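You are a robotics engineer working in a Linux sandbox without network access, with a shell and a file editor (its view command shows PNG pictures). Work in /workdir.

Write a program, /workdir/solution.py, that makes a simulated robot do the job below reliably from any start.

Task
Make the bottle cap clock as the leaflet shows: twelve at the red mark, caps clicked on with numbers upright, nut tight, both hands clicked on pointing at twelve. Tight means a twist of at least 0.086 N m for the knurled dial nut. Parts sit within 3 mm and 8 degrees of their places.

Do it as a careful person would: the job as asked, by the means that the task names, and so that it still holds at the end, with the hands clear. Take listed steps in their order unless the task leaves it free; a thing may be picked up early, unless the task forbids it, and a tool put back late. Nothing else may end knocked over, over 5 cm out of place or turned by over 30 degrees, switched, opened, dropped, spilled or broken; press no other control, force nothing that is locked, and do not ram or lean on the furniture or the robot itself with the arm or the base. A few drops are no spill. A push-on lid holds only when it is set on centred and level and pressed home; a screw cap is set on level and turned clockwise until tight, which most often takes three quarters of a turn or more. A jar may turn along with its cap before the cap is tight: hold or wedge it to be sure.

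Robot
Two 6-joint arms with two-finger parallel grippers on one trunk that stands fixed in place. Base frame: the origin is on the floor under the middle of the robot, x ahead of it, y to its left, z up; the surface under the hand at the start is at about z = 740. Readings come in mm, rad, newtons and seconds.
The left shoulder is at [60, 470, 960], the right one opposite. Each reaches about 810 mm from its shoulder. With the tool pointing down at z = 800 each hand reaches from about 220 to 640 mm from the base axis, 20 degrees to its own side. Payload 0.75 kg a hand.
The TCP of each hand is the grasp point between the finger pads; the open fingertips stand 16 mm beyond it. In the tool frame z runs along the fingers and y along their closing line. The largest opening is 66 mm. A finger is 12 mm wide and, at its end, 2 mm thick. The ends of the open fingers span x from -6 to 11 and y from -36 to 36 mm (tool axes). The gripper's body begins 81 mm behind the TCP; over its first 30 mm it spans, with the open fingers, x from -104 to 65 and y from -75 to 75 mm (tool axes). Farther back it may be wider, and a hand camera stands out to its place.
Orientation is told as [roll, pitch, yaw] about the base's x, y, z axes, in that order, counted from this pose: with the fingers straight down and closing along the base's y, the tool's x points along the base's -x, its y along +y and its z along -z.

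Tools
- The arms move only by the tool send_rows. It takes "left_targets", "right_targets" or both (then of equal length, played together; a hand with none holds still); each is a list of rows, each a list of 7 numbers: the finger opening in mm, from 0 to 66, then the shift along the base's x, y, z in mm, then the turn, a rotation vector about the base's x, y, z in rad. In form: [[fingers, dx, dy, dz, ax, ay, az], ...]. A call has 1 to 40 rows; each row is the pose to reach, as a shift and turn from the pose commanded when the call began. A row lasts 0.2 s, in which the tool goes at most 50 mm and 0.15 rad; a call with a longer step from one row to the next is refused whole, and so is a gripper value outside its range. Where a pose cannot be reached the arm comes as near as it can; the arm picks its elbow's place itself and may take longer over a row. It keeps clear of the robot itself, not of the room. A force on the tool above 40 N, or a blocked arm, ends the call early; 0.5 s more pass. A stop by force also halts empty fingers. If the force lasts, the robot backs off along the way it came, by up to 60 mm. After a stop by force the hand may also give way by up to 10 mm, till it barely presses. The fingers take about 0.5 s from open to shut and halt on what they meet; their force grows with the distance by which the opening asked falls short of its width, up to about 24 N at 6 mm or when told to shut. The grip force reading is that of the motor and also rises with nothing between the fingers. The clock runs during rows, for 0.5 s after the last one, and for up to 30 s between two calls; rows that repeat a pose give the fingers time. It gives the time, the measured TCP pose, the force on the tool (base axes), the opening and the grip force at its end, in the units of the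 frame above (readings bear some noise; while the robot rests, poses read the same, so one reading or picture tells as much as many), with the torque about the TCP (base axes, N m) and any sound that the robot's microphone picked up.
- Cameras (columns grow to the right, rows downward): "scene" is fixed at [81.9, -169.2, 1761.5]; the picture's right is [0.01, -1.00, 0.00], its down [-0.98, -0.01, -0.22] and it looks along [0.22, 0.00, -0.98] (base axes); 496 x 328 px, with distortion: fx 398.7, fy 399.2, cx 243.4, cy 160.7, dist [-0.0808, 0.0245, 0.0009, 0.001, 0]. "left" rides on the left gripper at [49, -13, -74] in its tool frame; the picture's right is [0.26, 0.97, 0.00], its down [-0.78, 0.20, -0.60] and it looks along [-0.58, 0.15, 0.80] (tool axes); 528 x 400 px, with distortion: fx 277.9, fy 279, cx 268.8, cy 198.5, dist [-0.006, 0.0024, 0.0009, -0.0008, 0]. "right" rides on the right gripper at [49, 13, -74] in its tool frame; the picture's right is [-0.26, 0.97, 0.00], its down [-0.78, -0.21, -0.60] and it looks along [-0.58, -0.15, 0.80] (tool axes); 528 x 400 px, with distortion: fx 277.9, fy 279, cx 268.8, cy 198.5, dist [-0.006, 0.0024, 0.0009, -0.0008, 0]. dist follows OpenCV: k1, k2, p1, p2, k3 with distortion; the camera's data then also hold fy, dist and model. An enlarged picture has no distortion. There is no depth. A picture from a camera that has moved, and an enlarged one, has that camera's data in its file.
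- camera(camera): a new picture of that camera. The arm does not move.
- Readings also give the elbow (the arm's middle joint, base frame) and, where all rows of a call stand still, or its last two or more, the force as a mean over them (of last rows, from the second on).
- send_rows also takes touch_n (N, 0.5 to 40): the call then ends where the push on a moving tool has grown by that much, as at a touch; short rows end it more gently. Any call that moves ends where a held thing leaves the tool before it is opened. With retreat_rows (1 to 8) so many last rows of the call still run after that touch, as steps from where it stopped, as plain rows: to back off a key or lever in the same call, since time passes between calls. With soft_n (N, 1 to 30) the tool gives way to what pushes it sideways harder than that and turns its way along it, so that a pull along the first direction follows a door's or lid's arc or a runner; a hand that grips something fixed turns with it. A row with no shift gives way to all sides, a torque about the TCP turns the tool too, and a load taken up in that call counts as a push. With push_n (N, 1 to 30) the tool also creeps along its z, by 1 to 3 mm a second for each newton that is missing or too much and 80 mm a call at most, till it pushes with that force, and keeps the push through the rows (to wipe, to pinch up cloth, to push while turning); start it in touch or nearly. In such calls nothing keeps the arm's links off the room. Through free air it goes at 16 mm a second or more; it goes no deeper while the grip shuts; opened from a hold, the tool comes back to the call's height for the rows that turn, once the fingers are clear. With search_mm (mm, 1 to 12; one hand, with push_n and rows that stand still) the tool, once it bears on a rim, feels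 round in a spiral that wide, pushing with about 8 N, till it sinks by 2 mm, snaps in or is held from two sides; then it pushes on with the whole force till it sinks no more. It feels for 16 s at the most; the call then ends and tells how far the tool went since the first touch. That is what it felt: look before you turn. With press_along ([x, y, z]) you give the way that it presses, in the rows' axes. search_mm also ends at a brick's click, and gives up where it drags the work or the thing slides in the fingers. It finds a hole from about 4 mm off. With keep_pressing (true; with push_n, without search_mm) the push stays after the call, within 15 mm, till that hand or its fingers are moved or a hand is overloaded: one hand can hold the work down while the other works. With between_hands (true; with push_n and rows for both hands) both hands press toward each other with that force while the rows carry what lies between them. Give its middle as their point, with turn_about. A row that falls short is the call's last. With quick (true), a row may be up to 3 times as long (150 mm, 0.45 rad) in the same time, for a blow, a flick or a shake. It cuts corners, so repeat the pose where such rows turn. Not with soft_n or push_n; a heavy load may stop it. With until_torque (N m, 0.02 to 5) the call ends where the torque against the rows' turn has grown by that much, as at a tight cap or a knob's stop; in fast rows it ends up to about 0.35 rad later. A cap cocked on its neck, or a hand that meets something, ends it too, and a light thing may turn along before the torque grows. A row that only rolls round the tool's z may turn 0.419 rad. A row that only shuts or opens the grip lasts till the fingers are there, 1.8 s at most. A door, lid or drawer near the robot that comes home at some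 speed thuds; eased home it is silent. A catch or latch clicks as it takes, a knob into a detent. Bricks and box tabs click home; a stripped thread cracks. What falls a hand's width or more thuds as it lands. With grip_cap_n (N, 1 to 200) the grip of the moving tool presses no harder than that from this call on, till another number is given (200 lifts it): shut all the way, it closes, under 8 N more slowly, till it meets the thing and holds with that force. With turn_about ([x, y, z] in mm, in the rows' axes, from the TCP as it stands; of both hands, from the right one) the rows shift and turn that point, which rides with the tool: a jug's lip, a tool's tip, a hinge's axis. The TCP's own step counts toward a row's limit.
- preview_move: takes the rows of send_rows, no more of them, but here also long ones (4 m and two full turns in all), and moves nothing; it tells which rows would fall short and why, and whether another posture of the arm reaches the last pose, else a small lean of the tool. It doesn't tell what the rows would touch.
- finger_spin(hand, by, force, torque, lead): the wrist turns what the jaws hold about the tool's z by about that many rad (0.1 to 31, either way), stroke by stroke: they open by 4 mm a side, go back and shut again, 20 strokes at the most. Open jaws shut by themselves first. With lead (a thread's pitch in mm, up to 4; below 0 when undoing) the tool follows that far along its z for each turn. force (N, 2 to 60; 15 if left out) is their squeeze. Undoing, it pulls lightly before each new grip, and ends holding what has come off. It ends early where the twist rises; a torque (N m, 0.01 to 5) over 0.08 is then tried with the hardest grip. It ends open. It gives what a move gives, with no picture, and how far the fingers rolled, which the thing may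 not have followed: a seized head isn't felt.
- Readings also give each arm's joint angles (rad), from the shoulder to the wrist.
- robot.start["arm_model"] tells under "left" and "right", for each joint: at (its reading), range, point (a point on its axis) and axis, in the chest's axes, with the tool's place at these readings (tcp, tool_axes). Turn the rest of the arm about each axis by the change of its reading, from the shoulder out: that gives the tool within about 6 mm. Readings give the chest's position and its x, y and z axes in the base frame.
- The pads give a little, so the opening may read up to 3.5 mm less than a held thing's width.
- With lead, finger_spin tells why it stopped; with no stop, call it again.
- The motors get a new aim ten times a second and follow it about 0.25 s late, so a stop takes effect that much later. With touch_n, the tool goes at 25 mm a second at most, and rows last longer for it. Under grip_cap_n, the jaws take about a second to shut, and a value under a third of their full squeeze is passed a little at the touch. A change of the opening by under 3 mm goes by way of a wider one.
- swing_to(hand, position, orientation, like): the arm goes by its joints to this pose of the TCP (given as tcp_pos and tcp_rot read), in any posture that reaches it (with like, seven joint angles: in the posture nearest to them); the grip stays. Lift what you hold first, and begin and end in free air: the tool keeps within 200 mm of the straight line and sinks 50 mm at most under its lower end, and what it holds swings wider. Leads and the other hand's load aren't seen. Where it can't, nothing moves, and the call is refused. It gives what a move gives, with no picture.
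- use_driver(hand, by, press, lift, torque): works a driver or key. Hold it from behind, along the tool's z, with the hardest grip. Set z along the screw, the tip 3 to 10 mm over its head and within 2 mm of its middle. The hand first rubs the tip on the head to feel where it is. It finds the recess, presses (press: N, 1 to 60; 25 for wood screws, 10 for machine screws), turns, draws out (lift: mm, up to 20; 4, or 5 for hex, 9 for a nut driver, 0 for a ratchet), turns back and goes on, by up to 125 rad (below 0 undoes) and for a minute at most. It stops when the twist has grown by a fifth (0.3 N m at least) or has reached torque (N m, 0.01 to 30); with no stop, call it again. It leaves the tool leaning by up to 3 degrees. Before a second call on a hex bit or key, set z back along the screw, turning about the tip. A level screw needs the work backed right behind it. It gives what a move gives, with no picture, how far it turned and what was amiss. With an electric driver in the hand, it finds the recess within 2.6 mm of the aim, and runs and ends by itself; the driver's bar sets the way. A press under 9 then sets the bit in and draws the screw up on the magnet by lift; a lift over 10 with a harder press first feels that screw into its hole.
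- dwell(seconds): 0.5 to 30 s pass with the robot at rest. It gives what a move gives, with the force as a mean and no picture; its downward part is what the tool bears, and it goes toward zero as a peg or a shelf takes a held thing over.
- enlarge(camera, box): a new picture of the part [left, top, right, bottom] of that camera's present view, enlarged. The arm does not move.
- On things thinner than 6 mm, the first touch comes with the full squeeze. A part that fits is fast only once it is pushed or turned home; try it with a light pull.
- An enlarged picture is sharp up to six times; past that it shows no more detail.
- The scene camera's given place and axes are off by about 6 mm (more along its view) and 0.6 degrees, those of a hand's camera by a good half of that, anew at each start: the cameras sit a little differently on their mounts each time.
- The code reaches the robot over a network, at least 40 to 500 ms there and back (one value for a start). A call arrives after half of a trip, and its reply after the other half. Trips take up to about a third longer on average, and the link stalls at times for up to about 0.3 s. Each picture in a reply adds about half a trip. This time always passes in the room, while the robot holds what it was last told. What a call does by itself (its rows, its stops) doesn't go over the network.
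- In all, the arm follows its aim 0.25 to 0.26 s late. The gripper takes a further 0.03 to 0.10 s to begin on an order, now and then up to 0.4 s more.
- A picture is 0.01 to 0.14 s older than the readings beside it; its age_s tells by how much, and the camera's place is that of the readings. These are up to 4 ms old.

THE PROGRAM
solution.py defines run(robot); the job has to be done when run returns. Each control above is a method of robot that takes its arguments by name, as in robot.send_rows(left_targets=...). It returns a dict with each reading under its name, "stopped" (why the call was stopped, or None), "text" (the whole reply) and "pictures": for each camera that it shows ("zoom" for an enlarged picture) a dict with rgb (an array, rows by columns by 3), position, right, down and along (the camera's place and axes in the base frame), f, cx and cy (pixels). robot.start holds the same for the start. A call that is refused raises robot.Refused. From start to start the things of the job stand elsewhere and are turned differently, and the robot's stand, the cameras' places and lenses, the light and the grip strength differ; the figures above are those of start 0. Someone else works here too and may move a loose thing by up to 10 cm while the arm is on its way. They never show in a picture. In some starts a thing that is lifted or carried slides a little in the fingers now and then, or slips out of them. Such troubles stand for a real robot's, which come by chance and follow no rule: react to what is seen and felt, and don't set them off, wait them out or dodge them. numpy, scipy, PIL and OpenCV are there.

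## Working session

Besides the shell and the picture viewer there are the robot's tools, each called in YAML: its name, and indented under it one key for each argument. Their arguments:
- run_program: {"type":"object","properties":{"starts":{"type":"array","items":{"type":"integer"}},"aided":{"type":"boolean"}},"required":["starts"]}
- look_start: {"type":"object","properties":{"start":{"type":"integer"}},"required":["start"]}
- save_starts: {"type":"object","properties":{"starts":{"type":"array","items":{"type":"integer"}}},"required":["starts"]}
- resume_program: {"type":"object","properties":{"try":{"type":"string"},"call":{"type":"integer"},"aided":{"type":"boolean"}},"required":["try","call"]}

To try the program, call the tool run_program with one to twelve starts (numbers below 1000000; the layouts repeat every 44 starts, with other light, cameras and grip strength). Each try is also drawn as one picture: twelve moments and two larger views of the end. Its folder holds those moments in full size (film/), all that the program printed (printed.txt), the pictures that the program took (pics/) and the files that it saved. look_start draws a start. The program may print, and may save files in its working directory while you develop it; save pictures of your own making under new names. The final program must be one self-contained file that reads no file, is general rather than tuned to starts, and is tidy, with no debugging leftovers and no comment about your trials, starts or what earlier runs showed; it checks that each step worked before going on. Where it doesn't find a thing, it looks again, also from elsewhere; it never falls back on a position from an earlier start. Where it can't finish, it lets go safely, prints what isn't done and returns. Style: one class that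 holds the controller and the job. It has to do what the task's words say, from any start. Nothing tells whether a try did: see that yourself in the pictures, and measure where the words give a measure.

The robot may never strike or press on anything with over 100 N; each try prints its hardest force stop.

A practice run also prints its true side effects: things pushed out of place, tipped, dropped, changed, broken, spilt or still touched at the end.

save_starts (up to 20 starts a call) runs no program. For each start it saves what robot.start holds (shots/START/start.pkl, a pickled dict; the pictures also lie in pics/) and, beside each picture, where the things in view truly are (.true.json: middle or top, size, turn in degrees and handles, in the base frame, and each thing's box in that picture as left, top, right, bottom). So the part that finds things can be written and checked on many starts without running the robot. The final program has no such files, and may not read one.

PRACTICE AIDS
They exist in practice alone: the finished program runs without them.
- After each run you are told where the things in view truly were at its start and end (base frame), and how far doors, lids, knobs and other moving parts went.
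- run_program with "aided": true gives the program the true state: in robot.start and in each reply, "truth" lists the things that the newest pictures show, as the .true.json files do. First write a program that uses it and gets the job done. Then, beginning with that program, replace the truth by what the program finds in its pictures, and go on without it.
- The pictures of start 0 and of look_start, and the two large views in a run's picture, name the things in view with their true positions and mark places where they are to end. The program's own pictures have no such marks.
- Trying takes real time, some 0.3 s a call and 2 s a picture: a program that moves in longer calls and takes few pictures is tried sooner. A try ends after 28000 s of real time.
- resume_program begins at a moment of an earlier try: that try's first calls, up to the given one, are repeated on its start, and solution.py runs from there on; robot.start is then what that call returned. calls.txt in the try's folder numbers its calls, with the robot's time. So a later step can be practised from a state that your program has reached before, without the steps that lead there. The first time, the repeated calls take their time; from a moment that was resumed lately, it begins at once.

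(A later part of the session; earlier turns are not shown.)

run_program:
  starts: [133,178,186,192,203,213,182,195]
  aided: true

```text
start 133: the program crashed; ended at 3771 s after 1412 calls; force stops 0; side effects: none; picture: runs/022_start133/film.png
truly, at the start (base frame, mm): clock dial middle [480.0, -110.0, 773.0], turned -90.0 degrees; brass washer middle [458.0, 194.0, 758.0], turned 90.0 degrees; number one cap middle [476.0, -282.0, 760.0], turned -70.0 degrees; number two cap middle [544.0, 62.0, 760.0], turned -125.0 degrees; number three cap middle [476.0, -347.0, 760.0], turned -82.0 degrees; number four cap middle [404.0, 61.0, 760.0], turned -35.0 degrees; number five cap middle [544.0, 127.0, 760.0], turned -105.0 degrees; number six cap middle [546.0, -282.0, 760.0], turned -60.0 degrees; number seven cap middle [404.0, 126.0, 760.0], turned -150.0 degrees; number eight cap middle [546.0, -347.0, 760.0], turned -78.0 degrees; number nine cap middle [474.0, 61.0, 760.0], turned -115.0 degrees; number ten cap middle [406.0, -283.0, 760.0], turned -50.0 degrees; number eleven cap middle [406.0, -348.0, 760.0], turned -98.0 degrees; number twelve cap middle [474.0, 126.0, 760.0], turned -135.0 degrees; knurled dial nut middle [528.0, 195.0, 758.0], turned 90.0 degrees; hour hand middle [432.0, -416.0, 760.0], turned -90.0 degrees
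truly, at the end (base frame, mm): clock dial middle [480.0, -110.0, 773.0], turned -90.0 degrees; brass washer middle [458.0, 194.0, 758.0], turned 90.0 degrees; number one cap middle [476.0, -282.0, 760.0], turned -70.0 degrees; number two cap middle [544.0, 62.0, 760.0], turned -125.0 degrees; number three cap middle [476.0, -347.0, 760.0], turned -82.0 degrees; number four cap middle [404.0, 61.0, 760.0], turned -35.0 degrees; number five cap middle [544.0, 127.0, 760.0], turned -105.0 degrees; number six cap middle [546.0, -282.0, 760.0], turned -60.0 degrees; number seven cap middle [404.0, 126.0, 760.0], turned -150.0 degrees; number eight cap middle [546.0, -347.0, 760.0], turned -78.0 degrees; number nine cap middle [474.0, 61.0, 760.0], turned -115.0 degrees; number ten cap middle [406.0, -283.0, 760.0], turned -50.0 degrees; number eleven cap middle [406.0, -348.0, 760.0], turned -98.0 degrees; number twelve cap middle [474.0, 126.0, 760.0], turned -135.0 degrees; knurled dial nut middle [528.0, 195.0, 758.0], turned 90.0 degrees; hour hand middle [432.0, -416.0, 760.0], turned -90.0 degrees
Traceback (most recent call last):
  File "solution.py", line 1884, in run
    try: body(c,rb)
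         ~~~~^^^^^^
  File "solution.py", line 1912, in body
    c.persist(c.prepare)
    ~~~~~~~~~^^^^^^^^^^^
  File "solution.py", line 1777, in persist
    raise reason or Setback(f"the {self.in_work.name} does not stay in its place")
<run_path>.Setback: the left arm's pictures of the dial do not agree

start 178: the program ran to its end; ended at 1066 s after 641 calls; force stops 0; side effects: none; picture: runs/022_start178/film.png
truly, at the start (base frame, mm): clock dial middle [459.0, -7.0, 773.0], turned -90.0 degrees; brass washer middle [439.0, 298.0, 758.0], turned 90.0 degrees; number one cap middle [454.0, -179.0, 760.0], turned -70.0 degrees; number two cap middle [524.0, 165.0, 760.0], turned -125.0 degrees; number three cap middle [454.0, -244.0, 760.0], turned -82.0 degrees; number four cap middle [384.0, 165.0, 760.0], turned -35.0 degrees; number five cap middle [524.0, 230.0, 760.0], turned -105.0 degrees; number six cap middle [524.0, -179.0, 760.0], turned -60.0 degrees; number seven cap middle [384.0, 230.0, 760.0], turned -150.0 degrees; number eight cap middle [524.0, -244.0, 760.0], turned -78.0 degrees; number nine cap middle [454.0, 165.0, 760.0], turned -115.0 degrees; number ten cap middle [384.0, -179.0, 760.0], turned -50.0 degrees; number eleven cap middle [384.0, -244.0, 760.0], turned -98.0 degrees; number twelve cap middle [454.0, 230.0, 760.0], turned -135.0 degrees; knurled dial nut middle [509.0, 298.0, 758.0], turned 90.0 degrees; hour hand middle [410.0, -312.0, 760.0], turned -90.0 degrees
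truly, at the end (base frame, mm): clock dial middle [405.0, -66.0, 773.0], turned -80.0 degrees; brass washer middle [440.0, 176.0, 750.0], turned -14.0 degrees; number one cap middle [454.0, -180.0, 760.0], turned -70.0 degrees; number two cap middle [524.0, 164.0, 760.0], turned -125.0 degrees; number three cap middle [453.0, -245.0, 760.0], turned -82.0 degrees; number four cap middle [384.0, 164.0, 760.0], turned -35.0 degrees; number five cap middle [524.0, 229.0, 760.0], turned -105.0 degrees; number six cap middle [524.0, -180.0, 760.0], turned -60.0 degrees; number seven cap middle [384.0, 229.0, 760.0], turned -150.0 degrees; number eight cap middle [523.0, -246.0, 760.0], turned -76.0 degrees; number nine cap middle [455.0, 163.0, 760.0], turned -114.0 degrees; number ten cap middle [382.0, -178.0, 760.0], turned -110.0 degrees; number eleven cap middle [383.0, -245.0, 760.0], turned -98.0 degrees; number twelve cap middle [454.0, 229.0, 760.0], turned -135.0 degrees; knurled dial nut middle [405.0, -66.0, 780.0], turned 4.0 degrees; hour hand middle [420.0, -80.0, 778.0], turned -73.0 degrees
372s #214 END washer FAILED no arm can carry the washer to its place
844s #490 END nut done
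979s #579 END hour hand FAILED no arm can carry the hour hand to its place
1058s #637 END minute hand FAILED no arm can carry the minute hand to its place

start 186: the program ran to its end; ended at 962 s after 579 calls; force stops 0; side effects: none; picture: runs/022_start186/film.png
truly, at the start (base frame, mm): clock dial middle [420.0, -58.0, 773.0], turned -89.0 degrees; brass washer middle [396.0, 246.0, 758.0], turned 91.0 degrees; number one cap middle [418.0, -230.0, 760.0], turned -69.0 degrees; number two cap middle [483.0, 115.0, 760.0], turned -124.0 degrees; number three cap middle [419.0, -295.0, 760.0], turned -81.0 degrees; number four cap middle [343.0, 113.0, 760.0], turned -34.0 degrees; number five cap middle [482.0, 180.0, 760.0], turned -104.0 degrees; number six cap middle [488.0, -229.0, 760.0], turned -59.0 degrees; number seven cap middle [342.0, 178.0, 760.0], turned -149.0 degrees; number eight cap middle [489.0, -294.0, 760.0], turned -77.0 degrees; number nine cap middle [413.0, 114.0, 760.0], turned -114.0 degrees; number ten cap middle [348.0, -231.0, 760.0], turned -49.0 degrees; number eleven cap middle [349.0, -296.0, 760.0], turned -97.0 degrees; number twelve cap middle [412.0, 179.0, 760.0], turned -134.0 degrees; knurled dial nut middle [466.0, 247.0, 758.0], turned 91.0 degrees; hour hand middle [376.0, -364.0, 760.0], turned -89.0 degrees
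truly, at the end (base frame, mm): clock dial middle [418.0, -54.0, 773.0], turned -95.0 degrees; brass washer middle [418.0, -53.0, 776.0], turned 3.0 degrees; number one cap middle [418.0, -230.0, 760.0], turned -69.0 degrees; number two cap middle [483.0, 115.0, 760.0], turned -124.0 degrees; number three cap middle [419.0, -295.0, 760.0], turned -81.0 degrees; number four cap middle [343.0, 113.0, 760.0], turned -34.0 degrees; number five cap middle [482.0, 180.0, 760.0], turned -104.0 degrees; number six cap middle [488.0, -229.0, 760.0], turned -59.0 degrees; number seven cap middle [342.0, 178.0, 760.0], turned -149.0 degrees; number eight cap middle [489.0, -294.0, 760.0], turned -77.0 degrees; number nine cap middle [412.0, 114.0, 760.0], turned -114.0 degrees; number ten cap middle [348.0, -231.0, 760.0], turned -49.0 degrees; number eleven cap middle [349.0, -296.0, 760.0], turned -97.0 degrees; number twelve cap middle [412.0, 179.0, 760.0], turned -134.0 degrees; knurled dial nut middle [418.0, -54.0, 780.0], turned -33.0 degrees; hour hand middle [434.0, -56.0, 787.0], turned -96.0 degrees
317s #188 END washer done
772s #450 END nut done
874s #520 END hour hand done
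953s #575 END minute hand FAILED no arm can carry the minute hand to its place

start 192: the program ran to its end; ended at 2113 s after 1107 calls; force stops 0; side effects: none; picture: runs/022_start192/film.png
truly, at the start (base frame, mm): clock dial middle [375.0, -25.0, 773.0], turned -90.0 degrees; brass washer middle [355.0, 280.0, 758.0], turned 90.0 degrees; number one cap middle [370.0, -197.0, 760.0], turned -70.0 degrees; number two cap middle [440.0, 147.0, 760.0], turned -125.0 degrees; number three cap middle [370.0, -262.0, 760.0], turned -82.0 degrees; number four cap middle [300.0, 147.0, 760.0], turned -35.0 degrees; number five cap middle [440.0, 212.0, 760.0], turned -105.0 degrees; number six cap middle [440.0, -197.0, 760.0], turned -60.0 degrees; number seven cap middle [300.0, 212.0, 760.0], turned -150.0 degrees; number eight cap middle [440.0, -262.0, 760.0], turned -78.0 degrees; number nine cap middle [370.0, 147.0, 760.0], turned -115.0 degrees; number ten cap middle [300.0, -197.0, 760.0], turned -50.0 degrees; number eleven cap middle [300.0, -262.0, 760.0], turned -98.0 degrees; number twelve cap middle [370.0, 212.0, 760.0], turned -135.0 degrees; knurled dial nut middle [425.0, 280.0, 758.0], turned 90.0 degrees; hour hand middle [326.0, -330.0, 760.0], turned -90.0 degrees
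truly, at the end (base frame, mm): clock dial middle [373.0, -19.0, 773.0], turned -93.0 degrees; number one cap middle [370.0, -197.0, 760.0], turned -70.0 degrees; number two cap middle [440.0, 147.0, 760.0], turned -125.0 degrees; number three cap middle [370.0, -262.0, 760.0], turned -82.0 degrees; number four cap middle [300.0, 147.0, 760.0], turned -35.0 degrees; number five cap middle [441.0, 212.0, 760.0], turned -105.0 degrees; number six cap middle [440.0, -197.0, 760.0], turned -60.0 degrees; number seven cap middle [300.0, 212.0, 760.0], turned -150.0 degrees; number eight cap middle [440.0, -262.0, 760.0], turned -78.0 degrees; number nine cap middle [370.0, 147.0, 760.0], turned -115.0 degrees; number ten cap middle [300.0, -197.0, 760.0], turned -50.0 degrees; number eleven cap middle [300.0, -260.0, 760.0], turned -95.0 degrees; number twelve cap middle [370.0, 212.0, 760.0], turned -135.0 degrees; knurled dial nut middle [373.0, -19.0, 780.0], turned -23.0 degrees; hour hand middle [389.0, -20.0, 787.0], turned -93.0 degrees; minute hand middle [400.0, -21.0, 793.0], turned -94.0 degrees
1151s #536 END washer FAILED the washer is not where it was
1845s #932 END nut done
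1985s #1022 END hour hand done
2105s #1104 END minute hand done

start 203: the program ran to its end; ended at 6405 s after 3784 calls; force stops 0; side effects: none; picture: runs/022_start203/film.png
truly, at the start (base frame, mm): clock dial middle [426.0, -127.0, 773.0], turned -87.0 degrees; brass washer middle [455.0, 180.0, 758.0], turned 90.0 degrees; number one cap middle [470.0, -297.0, 760.0], turned -70.0 degrees; number two cap middle [540.0, 47.0, 760.0], turned -125.0 degrees; number three cap middle [470.0, -362.0, 760.0], turned -82.0 degrees; number four cap middle [400.0, 47.0, 760.0], turned -35.0 degrees; number five cap middle [540.0, 112.0, 760.0], turned -105.0 degrees; number six cap middle [540.0, -297.0, 760.0], turned -60.0 degrees; number seven cap middle [400.0, 112.0, 760.0], turned -150.0 degrees; number eight cap middle [540.0, -362.0, 760.0], turned -78.0 degrees; number nine cap middle [470.0, 47.0, 760.0], turned -115.0 degrees; number ten cap middle [400.0, -297.0, 760.0], turned -50.0 degrees; number eleven cap middle [400.0, -362.0, 760.0], turned -98.0 degrees; number twelve cap middle [470.0, 112.0, 760.0], turned -135.0 degrees; knurled dial nut middle [525.0, 180.0, 758.0], turned 90.0 degrees; hour hand middle [426.0, -430.0, 760.0], turned -90.0 degrees
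truly, at the end (base frame, mm): clock dial middle [291.0, -249.0, 770.0], turned -80.0 degrees; brass washer middle [290.0, -248.0, 772.0], turned -148.0 degrees; number one cap middle [465.0, -303.0, 760.0], turned -70.0 degrees; number three cap middle [464.0, -368.0, 760.0], turned -82.0 degrees; number four cap middle [398.0, 42.0, 760.0], turned -35.0 degrees; number six cap middle [535.0, -304.0, 760.0], turned -60.0 degrees; number seven cap middle [398.0, 107.0, 760.0], turned -150.0 degrees; number eight cap middle [534.0, -369.0, 760.0], turned -78.0 degrees; number nine cap middle [467.0, 41.0, 760.0], turned -115.0 degrees; number eleven cap middle [394.0, -368.0, 760.0], turned -98.0 degrees; knurled dial nut middle [290.0, -234.0, 776.0], turned -137.0 degrees; hour hand middle [420.0, -436.0, 760.0], turned -90.0 degrees; minute hand middle [526.0, -436.0, 760.0], turned -90.0 degrees; clock project board middle [451.0, -131.0, 751.0], turned -90.0 degrees
407s #214 END washer done
6230s #3671 END nut FAILED the dial cannot be made out from close by
6324s #3733 END hour hand FAILED no arm can carry the hour hand to its place
6396s #3780 END minute hand FAILED no arm can carry the minute hand to its place

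start 213: the program ran to its end; ended at 1529 s after 850 calls; force stops 0; side effects: none; picture: runs/022_start213/film.png
truly, at the start (base frame, mm): clock dial middle [520.0, -16.0, 773.0], turned -90.0 degrees; brass washer middle [497.0, 289.0, 758.0], turned 90.0 degrees; number one cap middle [516.0, -188.0, 760.0], turned -70.0 degrees; number two cap middle [583.0, 157.0, 760.0], turned -125.0 degrees; number three cap middle [517.0, -253.0, 760.0], turned -82.0 degrees; number four cap middle [443.0, 156.0, 760.0], turned -35.0 degrees; number five cap middle [583.0, 222.0, 760.0], turned -105.0 degrees; number six cap middle [586.0, -187.0, 760.0], turned -60.0 degrees; number seven cap middle [443.0, 221.0, 760.0], turned -150.0 degrees; number eight cap middle [587.0, -252.0, 760.0], turned -78.0 degrees; number nine cap middle [513.0, 156.0, 760.0], turned -115.0 degrees; number ten cap middle [446.0, -188.0, 760.0], turned -50.0 degrees; number eleven cap middle [447.0, -253.0, 760.0], turned -98.0 degrees; number twelve cap middle [513.0, 221.0, 760.0], turned -135.0 degrees; knurled dial nut middle [567.0, 290.0, 758.0], turned 90.0 degrees; hour hand middle [473.0, -321.0, 760.0], turned -90.0 degrees
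truly, at the end (base frame, mm): clock dial middle [464.0, -44.0, 773.0], turned -76.0 degrees; brass washer middle [464.0, -45.0, 776.0], turned -54.0 degrees; number one cap middle [516.0, -188.0, 760.0], turned -69.0 degrees; number two cap middle [583.0, 157.0, 760.0], turned -124.0 degrees; number three cap middle [517.0, -253.0, 760.0], turned -81.0 degrees; number four cap middle [443.0, 155.0, 760.0], turned -34.0 degrees; number five cap middle [583.0, 221.0, 760.0], turned -108.0 degrees; number six cap middle [586.0, -187.0, 760.0], turned -59.0 degrees; number seven cap middle [442.0, 220.0, 760.0], turned -149.0 degrees; number eight cap middle [587.0, -252.0, 760.0], turned -77.0 degrees; number nine cap middle [513.0, 156.0, 760.0], turned -114.0 degrees; number ten cap middle [444.0, -190.0, 760.0], turned -59.0 degrees; number eleven cap middle [447.0, -254.0, 760.0], turned -97.0 degrees; number twelve cap middle [512.0, 222.0, 760.0], turned -138.0 degrees; knurled dial nut middle [464.0, -44.0, 780.0], turned 17.0 degrees; hour hand middle [474.0, -168.0, 752.0], turned -98.0 degrees
579s #295 END washer done
1151s #629 END nut done
1354s #739 END hour hand FAILED no arm can carry the hour hand to its place
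1521s #847 END minute hand done

start 182: the program ran to its end; ended at 1075 s after 691 calls; force stops 0; side effects: none; picture: runs/022_start182/film.png
truly, at the start (base frame, mm): clock dial middle [461.0, -73.0, 773.0], turned -91.0 degrees; brass washer middle [446.0, 232.0, 758.0], turned 89.0 degrees; number one cap middle [454.0, -245.0, 760.0], turned -71.0 degrees; number two cap middle [529.0, 98.0, 760.0], turned -126.0 degrees; number three cap middle [453.0, -310.0, 760.0], turned -83.0 degrees; number four cap middle [389.0, 100.0, 760.0], turned -36.0 degrees; number five cap middle [530.0, 163.0, 760.0], turned -106.0 degrees; number six cap middle [524.0, -246.0, 760.0], turned -61.0 degrees; number seven cap middle [390.0, 165.0, 760.0], turned -151.0 degrees; number eight cap middle [523.0, -311.0, 760.0], turned -79.0 degrees; number nine cap middle [459.0, 99.0, 760.0], turned -116.0 degrees; number ten cap middle [384.0, -244.0, 760.0], turned -51.0 degrees; number eleven cap middle [383.0, -309.0, 760.0], turned -99.0 degrees; number twelve cap middle [460.0, 164.0, 760.0], turned -136.0 degrees; knurled dial nut middle [516.0, 231.0, 758.0], turned 89.0 degrees; hour hand middle [408.0, -377.0, 760.0], turned -91.0 degrees
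truly, at the end (base frame, mm): clock dial middle [451.0, -41.0, 773.0], turned -91.0 degrees; brass washer middle [451.0, -41.0, 776.0], turned 52.0 degrees; number one cap middle [454.0, -245.0, 760.0], turned -71.0 degrees; number three cap middle [453.0, -310.0, 760.0], turned -83.0 degrees; number four cap middle [389.0, 100.0, 760.0], turned -36.0 degrees; number six cap middle [524.0, -246.0, 760.0], turned -61.0 degrees; number seven cap middle [390.0, 165.0, 760.0], turned -151.0 degrees; number eight cap middle [523.0, -311.0, 760.0], turned -79.0 degrees; number ten cap middle [384.0, -244.0, 760.0], turned -51.0 degrees; number eleven cap middle [383.0, -309.0, 760.0], turned -99.0 degrees; knurled dial nut middle [451.0, -41.0, 780.0], turned -5.0 degrees; minute hand middle [481.0, -194.0, 751.0], turned 100.0 degrees; clock project board middle [441.0, -73.0, 751.0], turned -91.0 degrees; teal t-shirt middle [659.0, -578.0, 776.0], its own corners (two of the hem, then the upper outer ends) [[655.0, -499.0, 745.0], [663.0, -571.0, 745.0], [561.0, -627.0, 745.0], [736.0, -523.0, 745.0]], the middle of its top edge [636.0, -662.0, 749.0], 20% lying open; shirt basket middle [650.0, -575.0, 765.0], turned -180.0 degrees
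445s #268 END washer done
880s #543 END nut done
978s #620 END hour hand done
1066s #687 END minute hand FAILED no arm can carry the minute hand to its place

start 195: the program ran to its end; ended at 1158 s after 641 calls; force stops 0; side effects: none; picture: runs/022_start195/film.png
truly, at the start (base frame, mm): clock dial middle [467.0, -19.0, 773.0], turned -88.0 degrees; brass washer middle [436.0, 285.0, 758.0], turned 92.0 degrees; number one cap middle [468.0, -191.0, 760.0], turned -68.0 degrees; number two cap middle [526.0, 155.0, 760.0], turned -123.0 degrees; number three cap middle [470.0, -256.0, 760.0], turned -80.0 degrees; number four cap middle [386.0, 150.0, 760.0], turned -33.0 degrees; number five cap middle [523.0, 220.0, 760.0], turned -103.0 degrees; number six cap middle [538.0, -189.0, 760.0], turned -58.0 degrees; number seven cap middle [383.0, 215.0, 760.0], turned -148.0 degrees; number eight cap middle [540.0, -254.0, 760.0], turned -76.0 degrees; number nine cap middle [456.0, 153.0, 760.0], turned -113.0 degrees; number ten cap middle [398.0, -194.0, 760.0], turned -48.0 degrees; number eleven cap middle [400.0, -258.0, 760.0], turned -96.0 degrees; number twelve cap middle [453.0, 218.0, 760.0], turned -133.0 degrees; knurled dial nut middle [506.0, 288.0, 758.0], turned 92.0 degrees; hour hand middle [429.0, -326.0, 760.0], turned -88.0 degrees
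truly, at the end (base frame, mm): clock dial middle [415.0, -77.0, 773.0], turned -77.0 degrees; brass washer middle [416.0, -76.0, 776.0], turned 126.0 degrees; number one cap middle [468.0, -191.0, 760.0], turned -68.0 degrees; number three cap middle [472.0, -255.0, 760.0], turned -87.0 degrees; number five cap middle [523.0, 220.0, 760.0], turned -103.0 degrees; number six cap middle [538.0, -189.0, 760.0], turned -58.0 degrees; number seven cap middle [383.0, 215.0, 760.0], turned -148.0 degrees; number eight cap middle [540.0, -254.0, 760.0], turned -76.0 degrees; number ten cap middle [395.0, -194.0, 760.0], turned -60.0 degrees; number eleven cap middle [399.0, -261.0, 760.0], turned -96.0 degrees; knurled dial nut middle [415.0, -77.0, 780.0], turned -26.0 degrees; minute hand middle [501.0, -221.0, 751.0], turned 94.0 degrees; teal t-shirt middle [660.0, -528.0, 776.0], its own corners (two of the hem, then the upper outer ends) [[655.0, -449.0, 745.0], [663.0, -521.0, 745.0], [561.0, -577.0, 745.0], [736.0, -473.0, 745.0]], the middle of its top edge [636.0, -612.0, 749.0], 20% lying open; shirt basket middle [650.0, -524.0, 765.0], turned -180.0 degrees; clock project board middle [447.0, -20.0, 751.0], turned -88.0 degrees
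396s #201 END washer done
910s #476 END nut done
1042s #564 END hour hand FAILED no arm can carry the hour hand to its place
1149s #637 END minute hand FAILED no arm can carry the minute hand to its place
```

```bash
cd /workdir; head -30 runs/022_start133/trace.txt | cut -c1-200; for s in 178 186 213 182 195 192; do echo "== $s"; awk '/CHAOS/{on=1} on' runs/022_start$s/trace.txt | grep -E "=====|CHAOS|found|SETBACK|END|plan|hand over|dragged|heard: thud" | cut -c1-140 | awk '{k=$3" "$4" "$5" "$6; if(k==p){c++} else {if(c)print "   (+"c")"; c=0; print}; p=k}' | head -40; done
```

```text
13s #6 dial moved [ 42.58 -69.36   6.49] 2.74 [(44, 55), (0, 0), (72, 72), (40, 40), (19, 19), (90, 104)]
72s #28 calibrated right 2 [0.7 0.4 0.9 0.5 0.1 0.5 0.7 0.9 0.5 0.6 0.4] [ 494.06 -114.78  775.67   -0.01]
105s #38 dial? [(17, 25), (0, 0), (10, 10), (8, 8), (4, 4), (14, 20)]
105s #38 no dial
120s #40 dial moved [1.6  2.67 0.14] 0.86 [(57, 58), (5, 7), (70, 70), (29, 33), (17, 17), (112, 119)]
139s #46 dial moved [-1.07 -1.33  1.78] 1.15 [(30, 31), (0, 0), (0, 0), (0, 0), (1, 1), (36, 36)]
152s #53 calibrated left 2 [1.1 0.5 0.8 1.5 1.7 1.3 3.2 1.  0.6 0.2] [ 484.57 -105.72  777.96    0.02]
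203s #70 dial moved [-1.13 -0.35  2.23] 1.34 [(32, 32), (0, 0), (0, 0), (0, 0), (1, 1), (42, 42)]
216s #77 calibrated left 2 [1.1 0.5 0.5 0.6 1.4 1.2 1.1 3.4 0.7 0.4 0.2] [ 483.65 -105.5   778.25    0.02]
266s #94 dial moved [-1.16 -0.47  1.23] 1.15 [(32, 33), (0, 0), (2, 2), (0, 0), (1, 1), (40, 41)]
279s #101 calibrated left 2 [0.9 0.4 0.6 0.5 1.5 1.4 1.  2.8 0.7 0.4 0.2] [ 483.68 -105.69  778.41    0.02]
328s #118 dial moved [-1.19 -0.35  2.24] 1.24 [(34, 34), (0, 0), (1, 1), (0, 0), (1, 1), (41, 43)]
342s #125 calibrated left 2 [1.  0.5 0.6 0.5 1.4 1.2 1.1 3.3 0.9 0.5 0.1] [ 483.65 -105.59  778.43    0.02]
342s #125 SETBACK the left arm's pictures of the dial do not agree
402s #145 dial moved [-1.05 -0.08  2.36] 1.3 [(32, 32), (0, 0), (0, 0), (0, 0), (1, 1), (40, 40)]
415s #152 calibrated left 2 [0.9 0.6 0.6 0.5 1.1 1.2 0.9 3.4 0.6 0.4 0.3] [ 483.58 -105.95  778.84    0.02]
464s #169 dial moved [-1.01  0.09  2.17] 1.32 [(32, 33), (0, 0), (1, 1), (0, 0), (1, 1), (42, 42)]
477s #176 calibrated left 2 [0.6 0.6 0.7 0.3 1.  1.3 0.8 3.3 0.6 0.4 0.3] [ 483.45 -105.73  778.87    0.02]
527s #193 dial moved [-1.27  0.21  1.28] 1.21 [(34, 34), (0, 0), (3, 3), (0, 0), (1, 1), (44, 44)]
540s #200 calibrated left 2 [0.6 0.6 0.7 0.4 1.2 1.1 0.6 2.6 0.6 0.4 0.4] [ 483.44 -105.98  779.03    0.02]
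588s #217 dial moved [-0.89 -0.04  2.2 ] 1.31 [(33, 33), (0, 0), (1, 1), (0, 0), (1, 1), (42, 42)]
602s #224 calibrated left 2 [0.7 0.8 0.6 0.5 1.1 1.2 0.5 3.2 0.7 0.4 0.2] [ 483.48 -105.7   778.91    0.02]
602s #224 SETBACK the left arm's pictures of the dial do not agree
661s #244 dial moved [-1.06  0.01  2.48] 1.35 [(31, 32), (0, 0), (0, 0), (0, 0), (1, 1), (40, 40)]
675s #251 calibrated left 2 [0.5 0.4 0.7 0.2 1.  1.1 0.8 3.4 0.7 0.5 0.2] [ 483.24 -105.88  779.23    0.02]
724s #268 dial moved [-1.16 -0.06  1.71] 1.31 [(33, 33), (0, 0), (2, 2), (0, 0), (1, 1), (42, 42)]
738s #275 calibrated left 2 [0.8 0.5 0.6 0.2 1.1 1.1 0.8 2.9 0.6 0.4 0.1] [ 483.37 -105.99  779.21    0.02]
801s #299 calibrated left 2 [0.2 0.4 0.7 0.2 0.8 0.8 0.4 2.6 0.9 0.4 0.6] [ 483.19 -105.9   779.25    0.02]
864s #323 calibrated left 2 [0.5 0.5 0.8 0.3 0.8 0.7 0.3 2.4 1.1 0.2 0.4] [ 483.24 -105.95  779.26    0.02]
864s #323 SETBACK the left arm's pictures of the dial do not agree
== 178
223s #120 CHAOS washer 6 15
228s #123 SETBACK the washer is no longer between the fingers
245s #131 found washer [445.8  188.94 756.76] 0.0
245s #131 plan washer left 0.3 -75.0
276s #153 CHAOS washer 2 12
280s #156 SETBACK the washer is no longer between the fingers
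300s #166 found washer [441.7  175.92 752.95] 0.0
324s #180   dragged 2.9 [ 1.14  2.55 -0.17]
329s #184 SETBACK no arm can carry the washer to its place
   (+10)
372s #214 END washer FAILED no arm can carry the washer to its place
375s #215 ===== nut
377s #217 plan nut left 0.3 15.0
400s #231 CHAOS nut 9 12
405s #234 SETBACK the nut is no longer between the fingers
420s #244 found nut [466.49  47.28 783.39] 0.0
420s #244 plan nut left 0.3 -30.0
456s #268 CHAOS nut 1 7
460s #271 SETBACK the nut is no longer between the fingers
478s #279 found nut [467.33  41.21 783.39] 0.0
478s #279 plan nut left 0.3 -30.0
557s #335   dragged 2.9 [-49.31 -48.57  -0.12]
844s #490 END nut done
844s #490 ===== hour hand
861s #498   dragged 2.9 [18.67 22.29 -0.32]
867s #502 plan hour hand right 0.0 -0.15
886s #515 CHAOS hour hand 2 10
890s #518 SETBACK the hour hand is no longer between the fingers
897s #524 found hour hand [ 397.32 -282.16  757.22] 0.0
897s #524 plan hour hand right 0.15 172.5
917s #535 CHAOS hour hand 9 10
923s #538 SETBACK the hour hand is no longer between the fingers
932s #546 found hour hand [405.5  -85.29 783.25] 0.0
932s #546 SETBACK no arm can carry the hour hand to its place
   (+11)
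979s #579 END hour hand FAILED no arm can carry the hour hand to its place
982s #580 ===== minute hand
983s #582 plan minute hand right 0.0 -0.1
998s #592 CHAOS minute hand 4 10
1003s #595 SETBACK the minute hand is no longer between the fingers
== 186
226s #119 CHAOS washer 16 21
233s #122 SETBACK the washer is no longer between the fingers
248s #132 found washer [426.77 -10.66 778.67] 0.0
248s #132 plan washer right 0.15 30.0
264s #143 CHAOS washer 1 4
268s #146 SETBACK the washer is no longer between the fingers
275s #154 found washer [422.17 -20.06 778.65] 0.0
275s #154 plan washer right 0.15 30.0
317s #188 END washer done
317s #188 ===== nut
317s #188 plan nut left 0.5 15.0
343s #204 CHAOS nut 9 21
349s #207 SETBACK the nut is no longer between the fingers
366s #215 found nut [456.   125.95 757.33] 0.0
366s #215 plan nut left 0.5 15.0
388s #229 CHAOS nut 3 22
393s #232 SETBACK the nut is no longer between the fingers
410s #240 found nut [450.96 101.01 757.33] 0.0
410s #240 plan nut left 0.4 -30.0
772s #450 END nut done
772s #450 ===== hour hand
774s #452 plan hour hand right 0.0 0.65
788s #461 CHAOS hour hand 9 13
794s #464 SETBACK the hour hand is no longer between the fingers
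803s #473 found hour hand [ 414.63 -124.61  782.97] 0.0
803s #473 plan hour hand right 0.3 -17.87
826s #485 CHAOS hour hand 1 6
830s #488 SETBACK the hour hand is no longer between the fingers
839s #496 found hour hand [ 415.03 -118.56  782.96] 0.0
839s #496 plan hour hand right 0.0 -2.22
874s #520 END hour hand done
874s #520 ===== minute hand
874s #520 plan minute hand right 0.0 0.62
890s #530 CHAOS minute hand 8 12
895s #533 SETBACK the minute hand is no longer between the fingers
903s #539 found minute hand [ 441.   -133.19  779.48] 0.17
903s #539 SETBACK no arm can carry the minute hand to its place
   (+12)
953s #575 END minute hand FAILED no arm can carry the minute hand to its place
== 213
269s #136 CHAOS washer 7 19
275s #139 SETBACK the washer is no longer between the fingers
294s #148 found washer [493.88 201.81 754.49] 0.0
294s #148 plan washer left 0.5 -135.0
302s #150 SETBACK the washer is not where it was
326s #160 found washer [494.57 202.22 751.46] 0.0
326s #160 plan washer left 0.5 -135.0
345s #170 SETBACK the fingers did not close well on the washer
361s #176 plan washer left 0.5 30.0
384s #188 SETBACK the fingers did not close well on the washer
397s #194 plan washer left 0.5 15.0
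426s #211 SETBACK the fingers did not close well on the washer
438s #216 plan washer left 0.5 -105.0
449s #219 SETBACK the washer is not where it was
473s #229 found washer [488.2  206.53 751.4 ] 0.0
473s #229 plan washer left 0.5 15.0
491s #239 CHAOS washer 1 15
495s #242 SETBACK the washer is no longer between the fingers
516s #252 found washer [485.63 202.02 754.54] 0.0
516s #252 plan washer left 0.5 15.0
579s #295 END washer done
579s #295 ===== nut
579s #295 plan nut left 0.5 -60.0
614s #317 CHAOS nut 3 12
618s #320 SETBACK the nut is no longer between the fingers
637s #328 found nut [562.91 239.86 756.07] 0.0
637s #328 plan nut left 0.4 -15.0
661s #344 CHAOS nut 7 10
667s #347 SETBACK the nut is no longer between the fingers
679s #355 found nut [521.09  48.38 782.08] 0.0
679s #355 plan nut left 0.5 -30.0
764s #405   dragged 3.1 [-50.01 -56.98  -0.13]
1151s #629 END nut done
1151s #629 ===== hour hand
1167s #637   dragged 2.9 [28.22 29.3  -0.7 ]
1172s #641 plan hour hand right 0.15 0.31
1191s #652 CHAOS hour hand 6 12
1196s #655 SETBACK the hour hand is no longer between the fingers
1301s #703 found hour hand [670.41  -3.65 759.16] 0.56
1301s #703 SETBACK no arm can carry the hour hand to its place
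== 182
238s #131 CHAOS washer 5 22
242s #134 SETBACK the washer is no longer between the fingers
258s #142 found washer [440.44 191.99 750.98] 0.0
258s #142 plan washer left 0.5 -90.0
270s #150 SETBACK the fingers did not close well on the washer
284s #156 plan washer left 0.5 -90.0
306s #169 SETBACK the fingers did not close well on the washer
319s #175 plan washer left 0.5 -105.0
337s #184 CHAOS washer 13 21
343s #187 SETBACK the washer is no longer between the fingers
358s #197 found washer [427.73  24.7  776.99] 0.0
358s #197 plan washer right 0.3 30.0
373s #209 SETBACK the fingers did not close well on the washer
380s #214 plan washer right 0.4 15.0
392s #223 SETBACK the fingers did not close well on the washer
399s #228 plan washer right 0.4 30.0
445s #268 END washer done
445s #268 ===== nut
445s #268 plan nut left 0.5 15.0
475s #289 CHAOS nut 5 13
480s #292 SETBACK the nut is no longer between the fingers
497s #300 found nut [487.06 131.88 755.47] 0.0
497s #300 plan nut left 0.4 -75.0
519s #317 CHAOS nut 5 12
524s #320 SETBACK the nut is no longer between the fingers
535s #330 found nut [468.88  62.19 781.49] 0.0
535s #330 plan nut left 0.5 15.0
880s #543 END nut done
880s #543 ===== hour hand
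882s #545 plan hour hand right 0.0 -1.18
894s #553 CHAOS hour hand 10 13
900s #556 SETBACK the hour hand is no longer between the fingers
907s #565 found hour hand [ 430.98 -106.68  780.97] 0.0
907s #565 plan hour hand right 0.0 -4.35
925s #575 CHAOS hour hand 1 4
929s #578 SETBACK the hour hand is no longer between the fingers
936s #586 found hour hand [432.5  -99.03 780.99] 0.0
936s #586 plan hour hand right 0.0 -4.59
978s #620 END hour hand done
978s #620 ===== minute hand
== 195
238s #115 CHAOS washer 2 19
242s #118 SETBACK the washer is no longer between the fingers
259s #126 found washer [435.07 271.01 754.21] 0.0
259s #126 plan washer left 0.4 -105.0
276s #135 CHAOS washer 7 22
282s #138 SETBACK the washer is no longer between the fingers
302s #147 found washer [449.11 191.51 750.49] 0.0
302s #147 plan washer left 0.4 -105.0
318s #156 SETBACK the fingers did not close well on the washer
332s #162 plan washer left 0.4 75.0
396s #201 END washer done
396s #201 ===== nut
396s #201 plan nut left 0.4 -75.0
419s #215 CHAOS nut 6 17
425s #218 SETBACK the nut is no longer between the fingers
442s #226 found nut [498.8  199.77 755.16] 0.0
442s #226 plan nut left 0.4 15.0
463s #239 CHAOS nut 6 12
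469s #242 SETBACK the nut is no longer between the fingers
488s #251 found nut [480.53  90.92 784.43] 0.25
488s #251 plan nut left 0.4 16.81
568s #302   dragged 3.0 [-50.23 -44.2   -0.02]
623s #331 SETBACK the nut is not to be seen between the fingers
910s #476 END nut done
910s #476 ===== hour hand
924s #484   dragged 3.0 [18.58 21.69 -0.49]
929s #488 plan hour hand right 0.0 2.23
946s #498 CHAOS hour hand 5 10
951s #501 SETBACK the hour hand is no longer between the fingers
958s #508 found hour hand [ 416.61 -233.57  761.  ] 0.0
958s #508 plan hour hand right 0.15 24.28
980s #520 CHAOS hour hand 6 7
985s #523 SETBACK the hour hand is no longer between the fingers
992s #531 found hour hand [419.19 -96.73 780.63] 0.12
992s #531 SETBACK no arm can carry the hour hand to its place
   (+11)
1042s #564 END hour hand FAILED no arm can carry the hour hand to its place
1045s #565 ===== minute hand
1046s #567 plan minute hand right 0.0 2.12
1061s #576 CHAOS minute hand 3 10
== 192
238s #118 CHAOS washer 9 15
245s #121 SETBACK the washer is no longer between the fingers
263s #129 found washer [363.37  79.89 779.27] 0.2
263s #129 plan washer left 0.3 -59.93
295s #152 SETBACK the fingers did not close well on the washer
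306s #157 plan washer left 0.3 -46.0
332s #172 SETBACK the fingers did not close well on the washer
343s #177 plan washer left 0.15 -15.17
353s #180 SETBACK the washer is not where it was
422s #211 found washer [360.66  80.47 783.55] 0.19
422s #211 plan washer left 0.15 -30.2
431s #214 SETBACK the washer is not where it was
502s #248 found washer [360.85  80.65 783.41] 0.19
502s #248 plan washer left 0.15 -30.15
512s #251 SETBACK the washer is not where it was
582s #284 found washer [360.65  79.91 783.72] 0.19
582s #284 plan washer left 0.15 -30.28
591s #287 SETBACK the washer is not where it was
663s #320 found washer [360.62  80.35 783.55] 0.19
663s #320 plan washer left 0.15 -30.16
672s #323 SETBACK the washer is not where it was
742s #356 found washer [360.64  80.64 783.61] 0.19
742s #356 plan washer left 0.15 -30.16
752s #359 SETBACK the washer is not where it was
823s #391 found washer [360.61  80.38 783.68] 0.19
823s #391 plan washer left 0.15 -30.22
832s #394 SETBACK the washer is not where it was
902s #426 found washer [360.41  80.35 783.76] 0.2
902s #426 plan washer left 0.15 -30.14
912s #429 SETBACK the washer is not where it was
983s #462 found washer [360.86  80.06 783.82] 0.18
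983s #462 plan washer left 0.15 -30.25
992s #465 SETBACK the washer is not where it was
1063s #498 found washer [360.49  80.19 783.86] 0.2
1063s #498 plan washer left 0.15 -30.25
1072s #501 SETBACK the washer is not where it was
1142s #533 found washer [360.6   80.43 783.67] 0.19
1142s #533 plan washer left 0.15 -30.21
1151s #536 SETBACK the washer is not where it was
1151s #536 END washer FAILED the washer is not where it was
```

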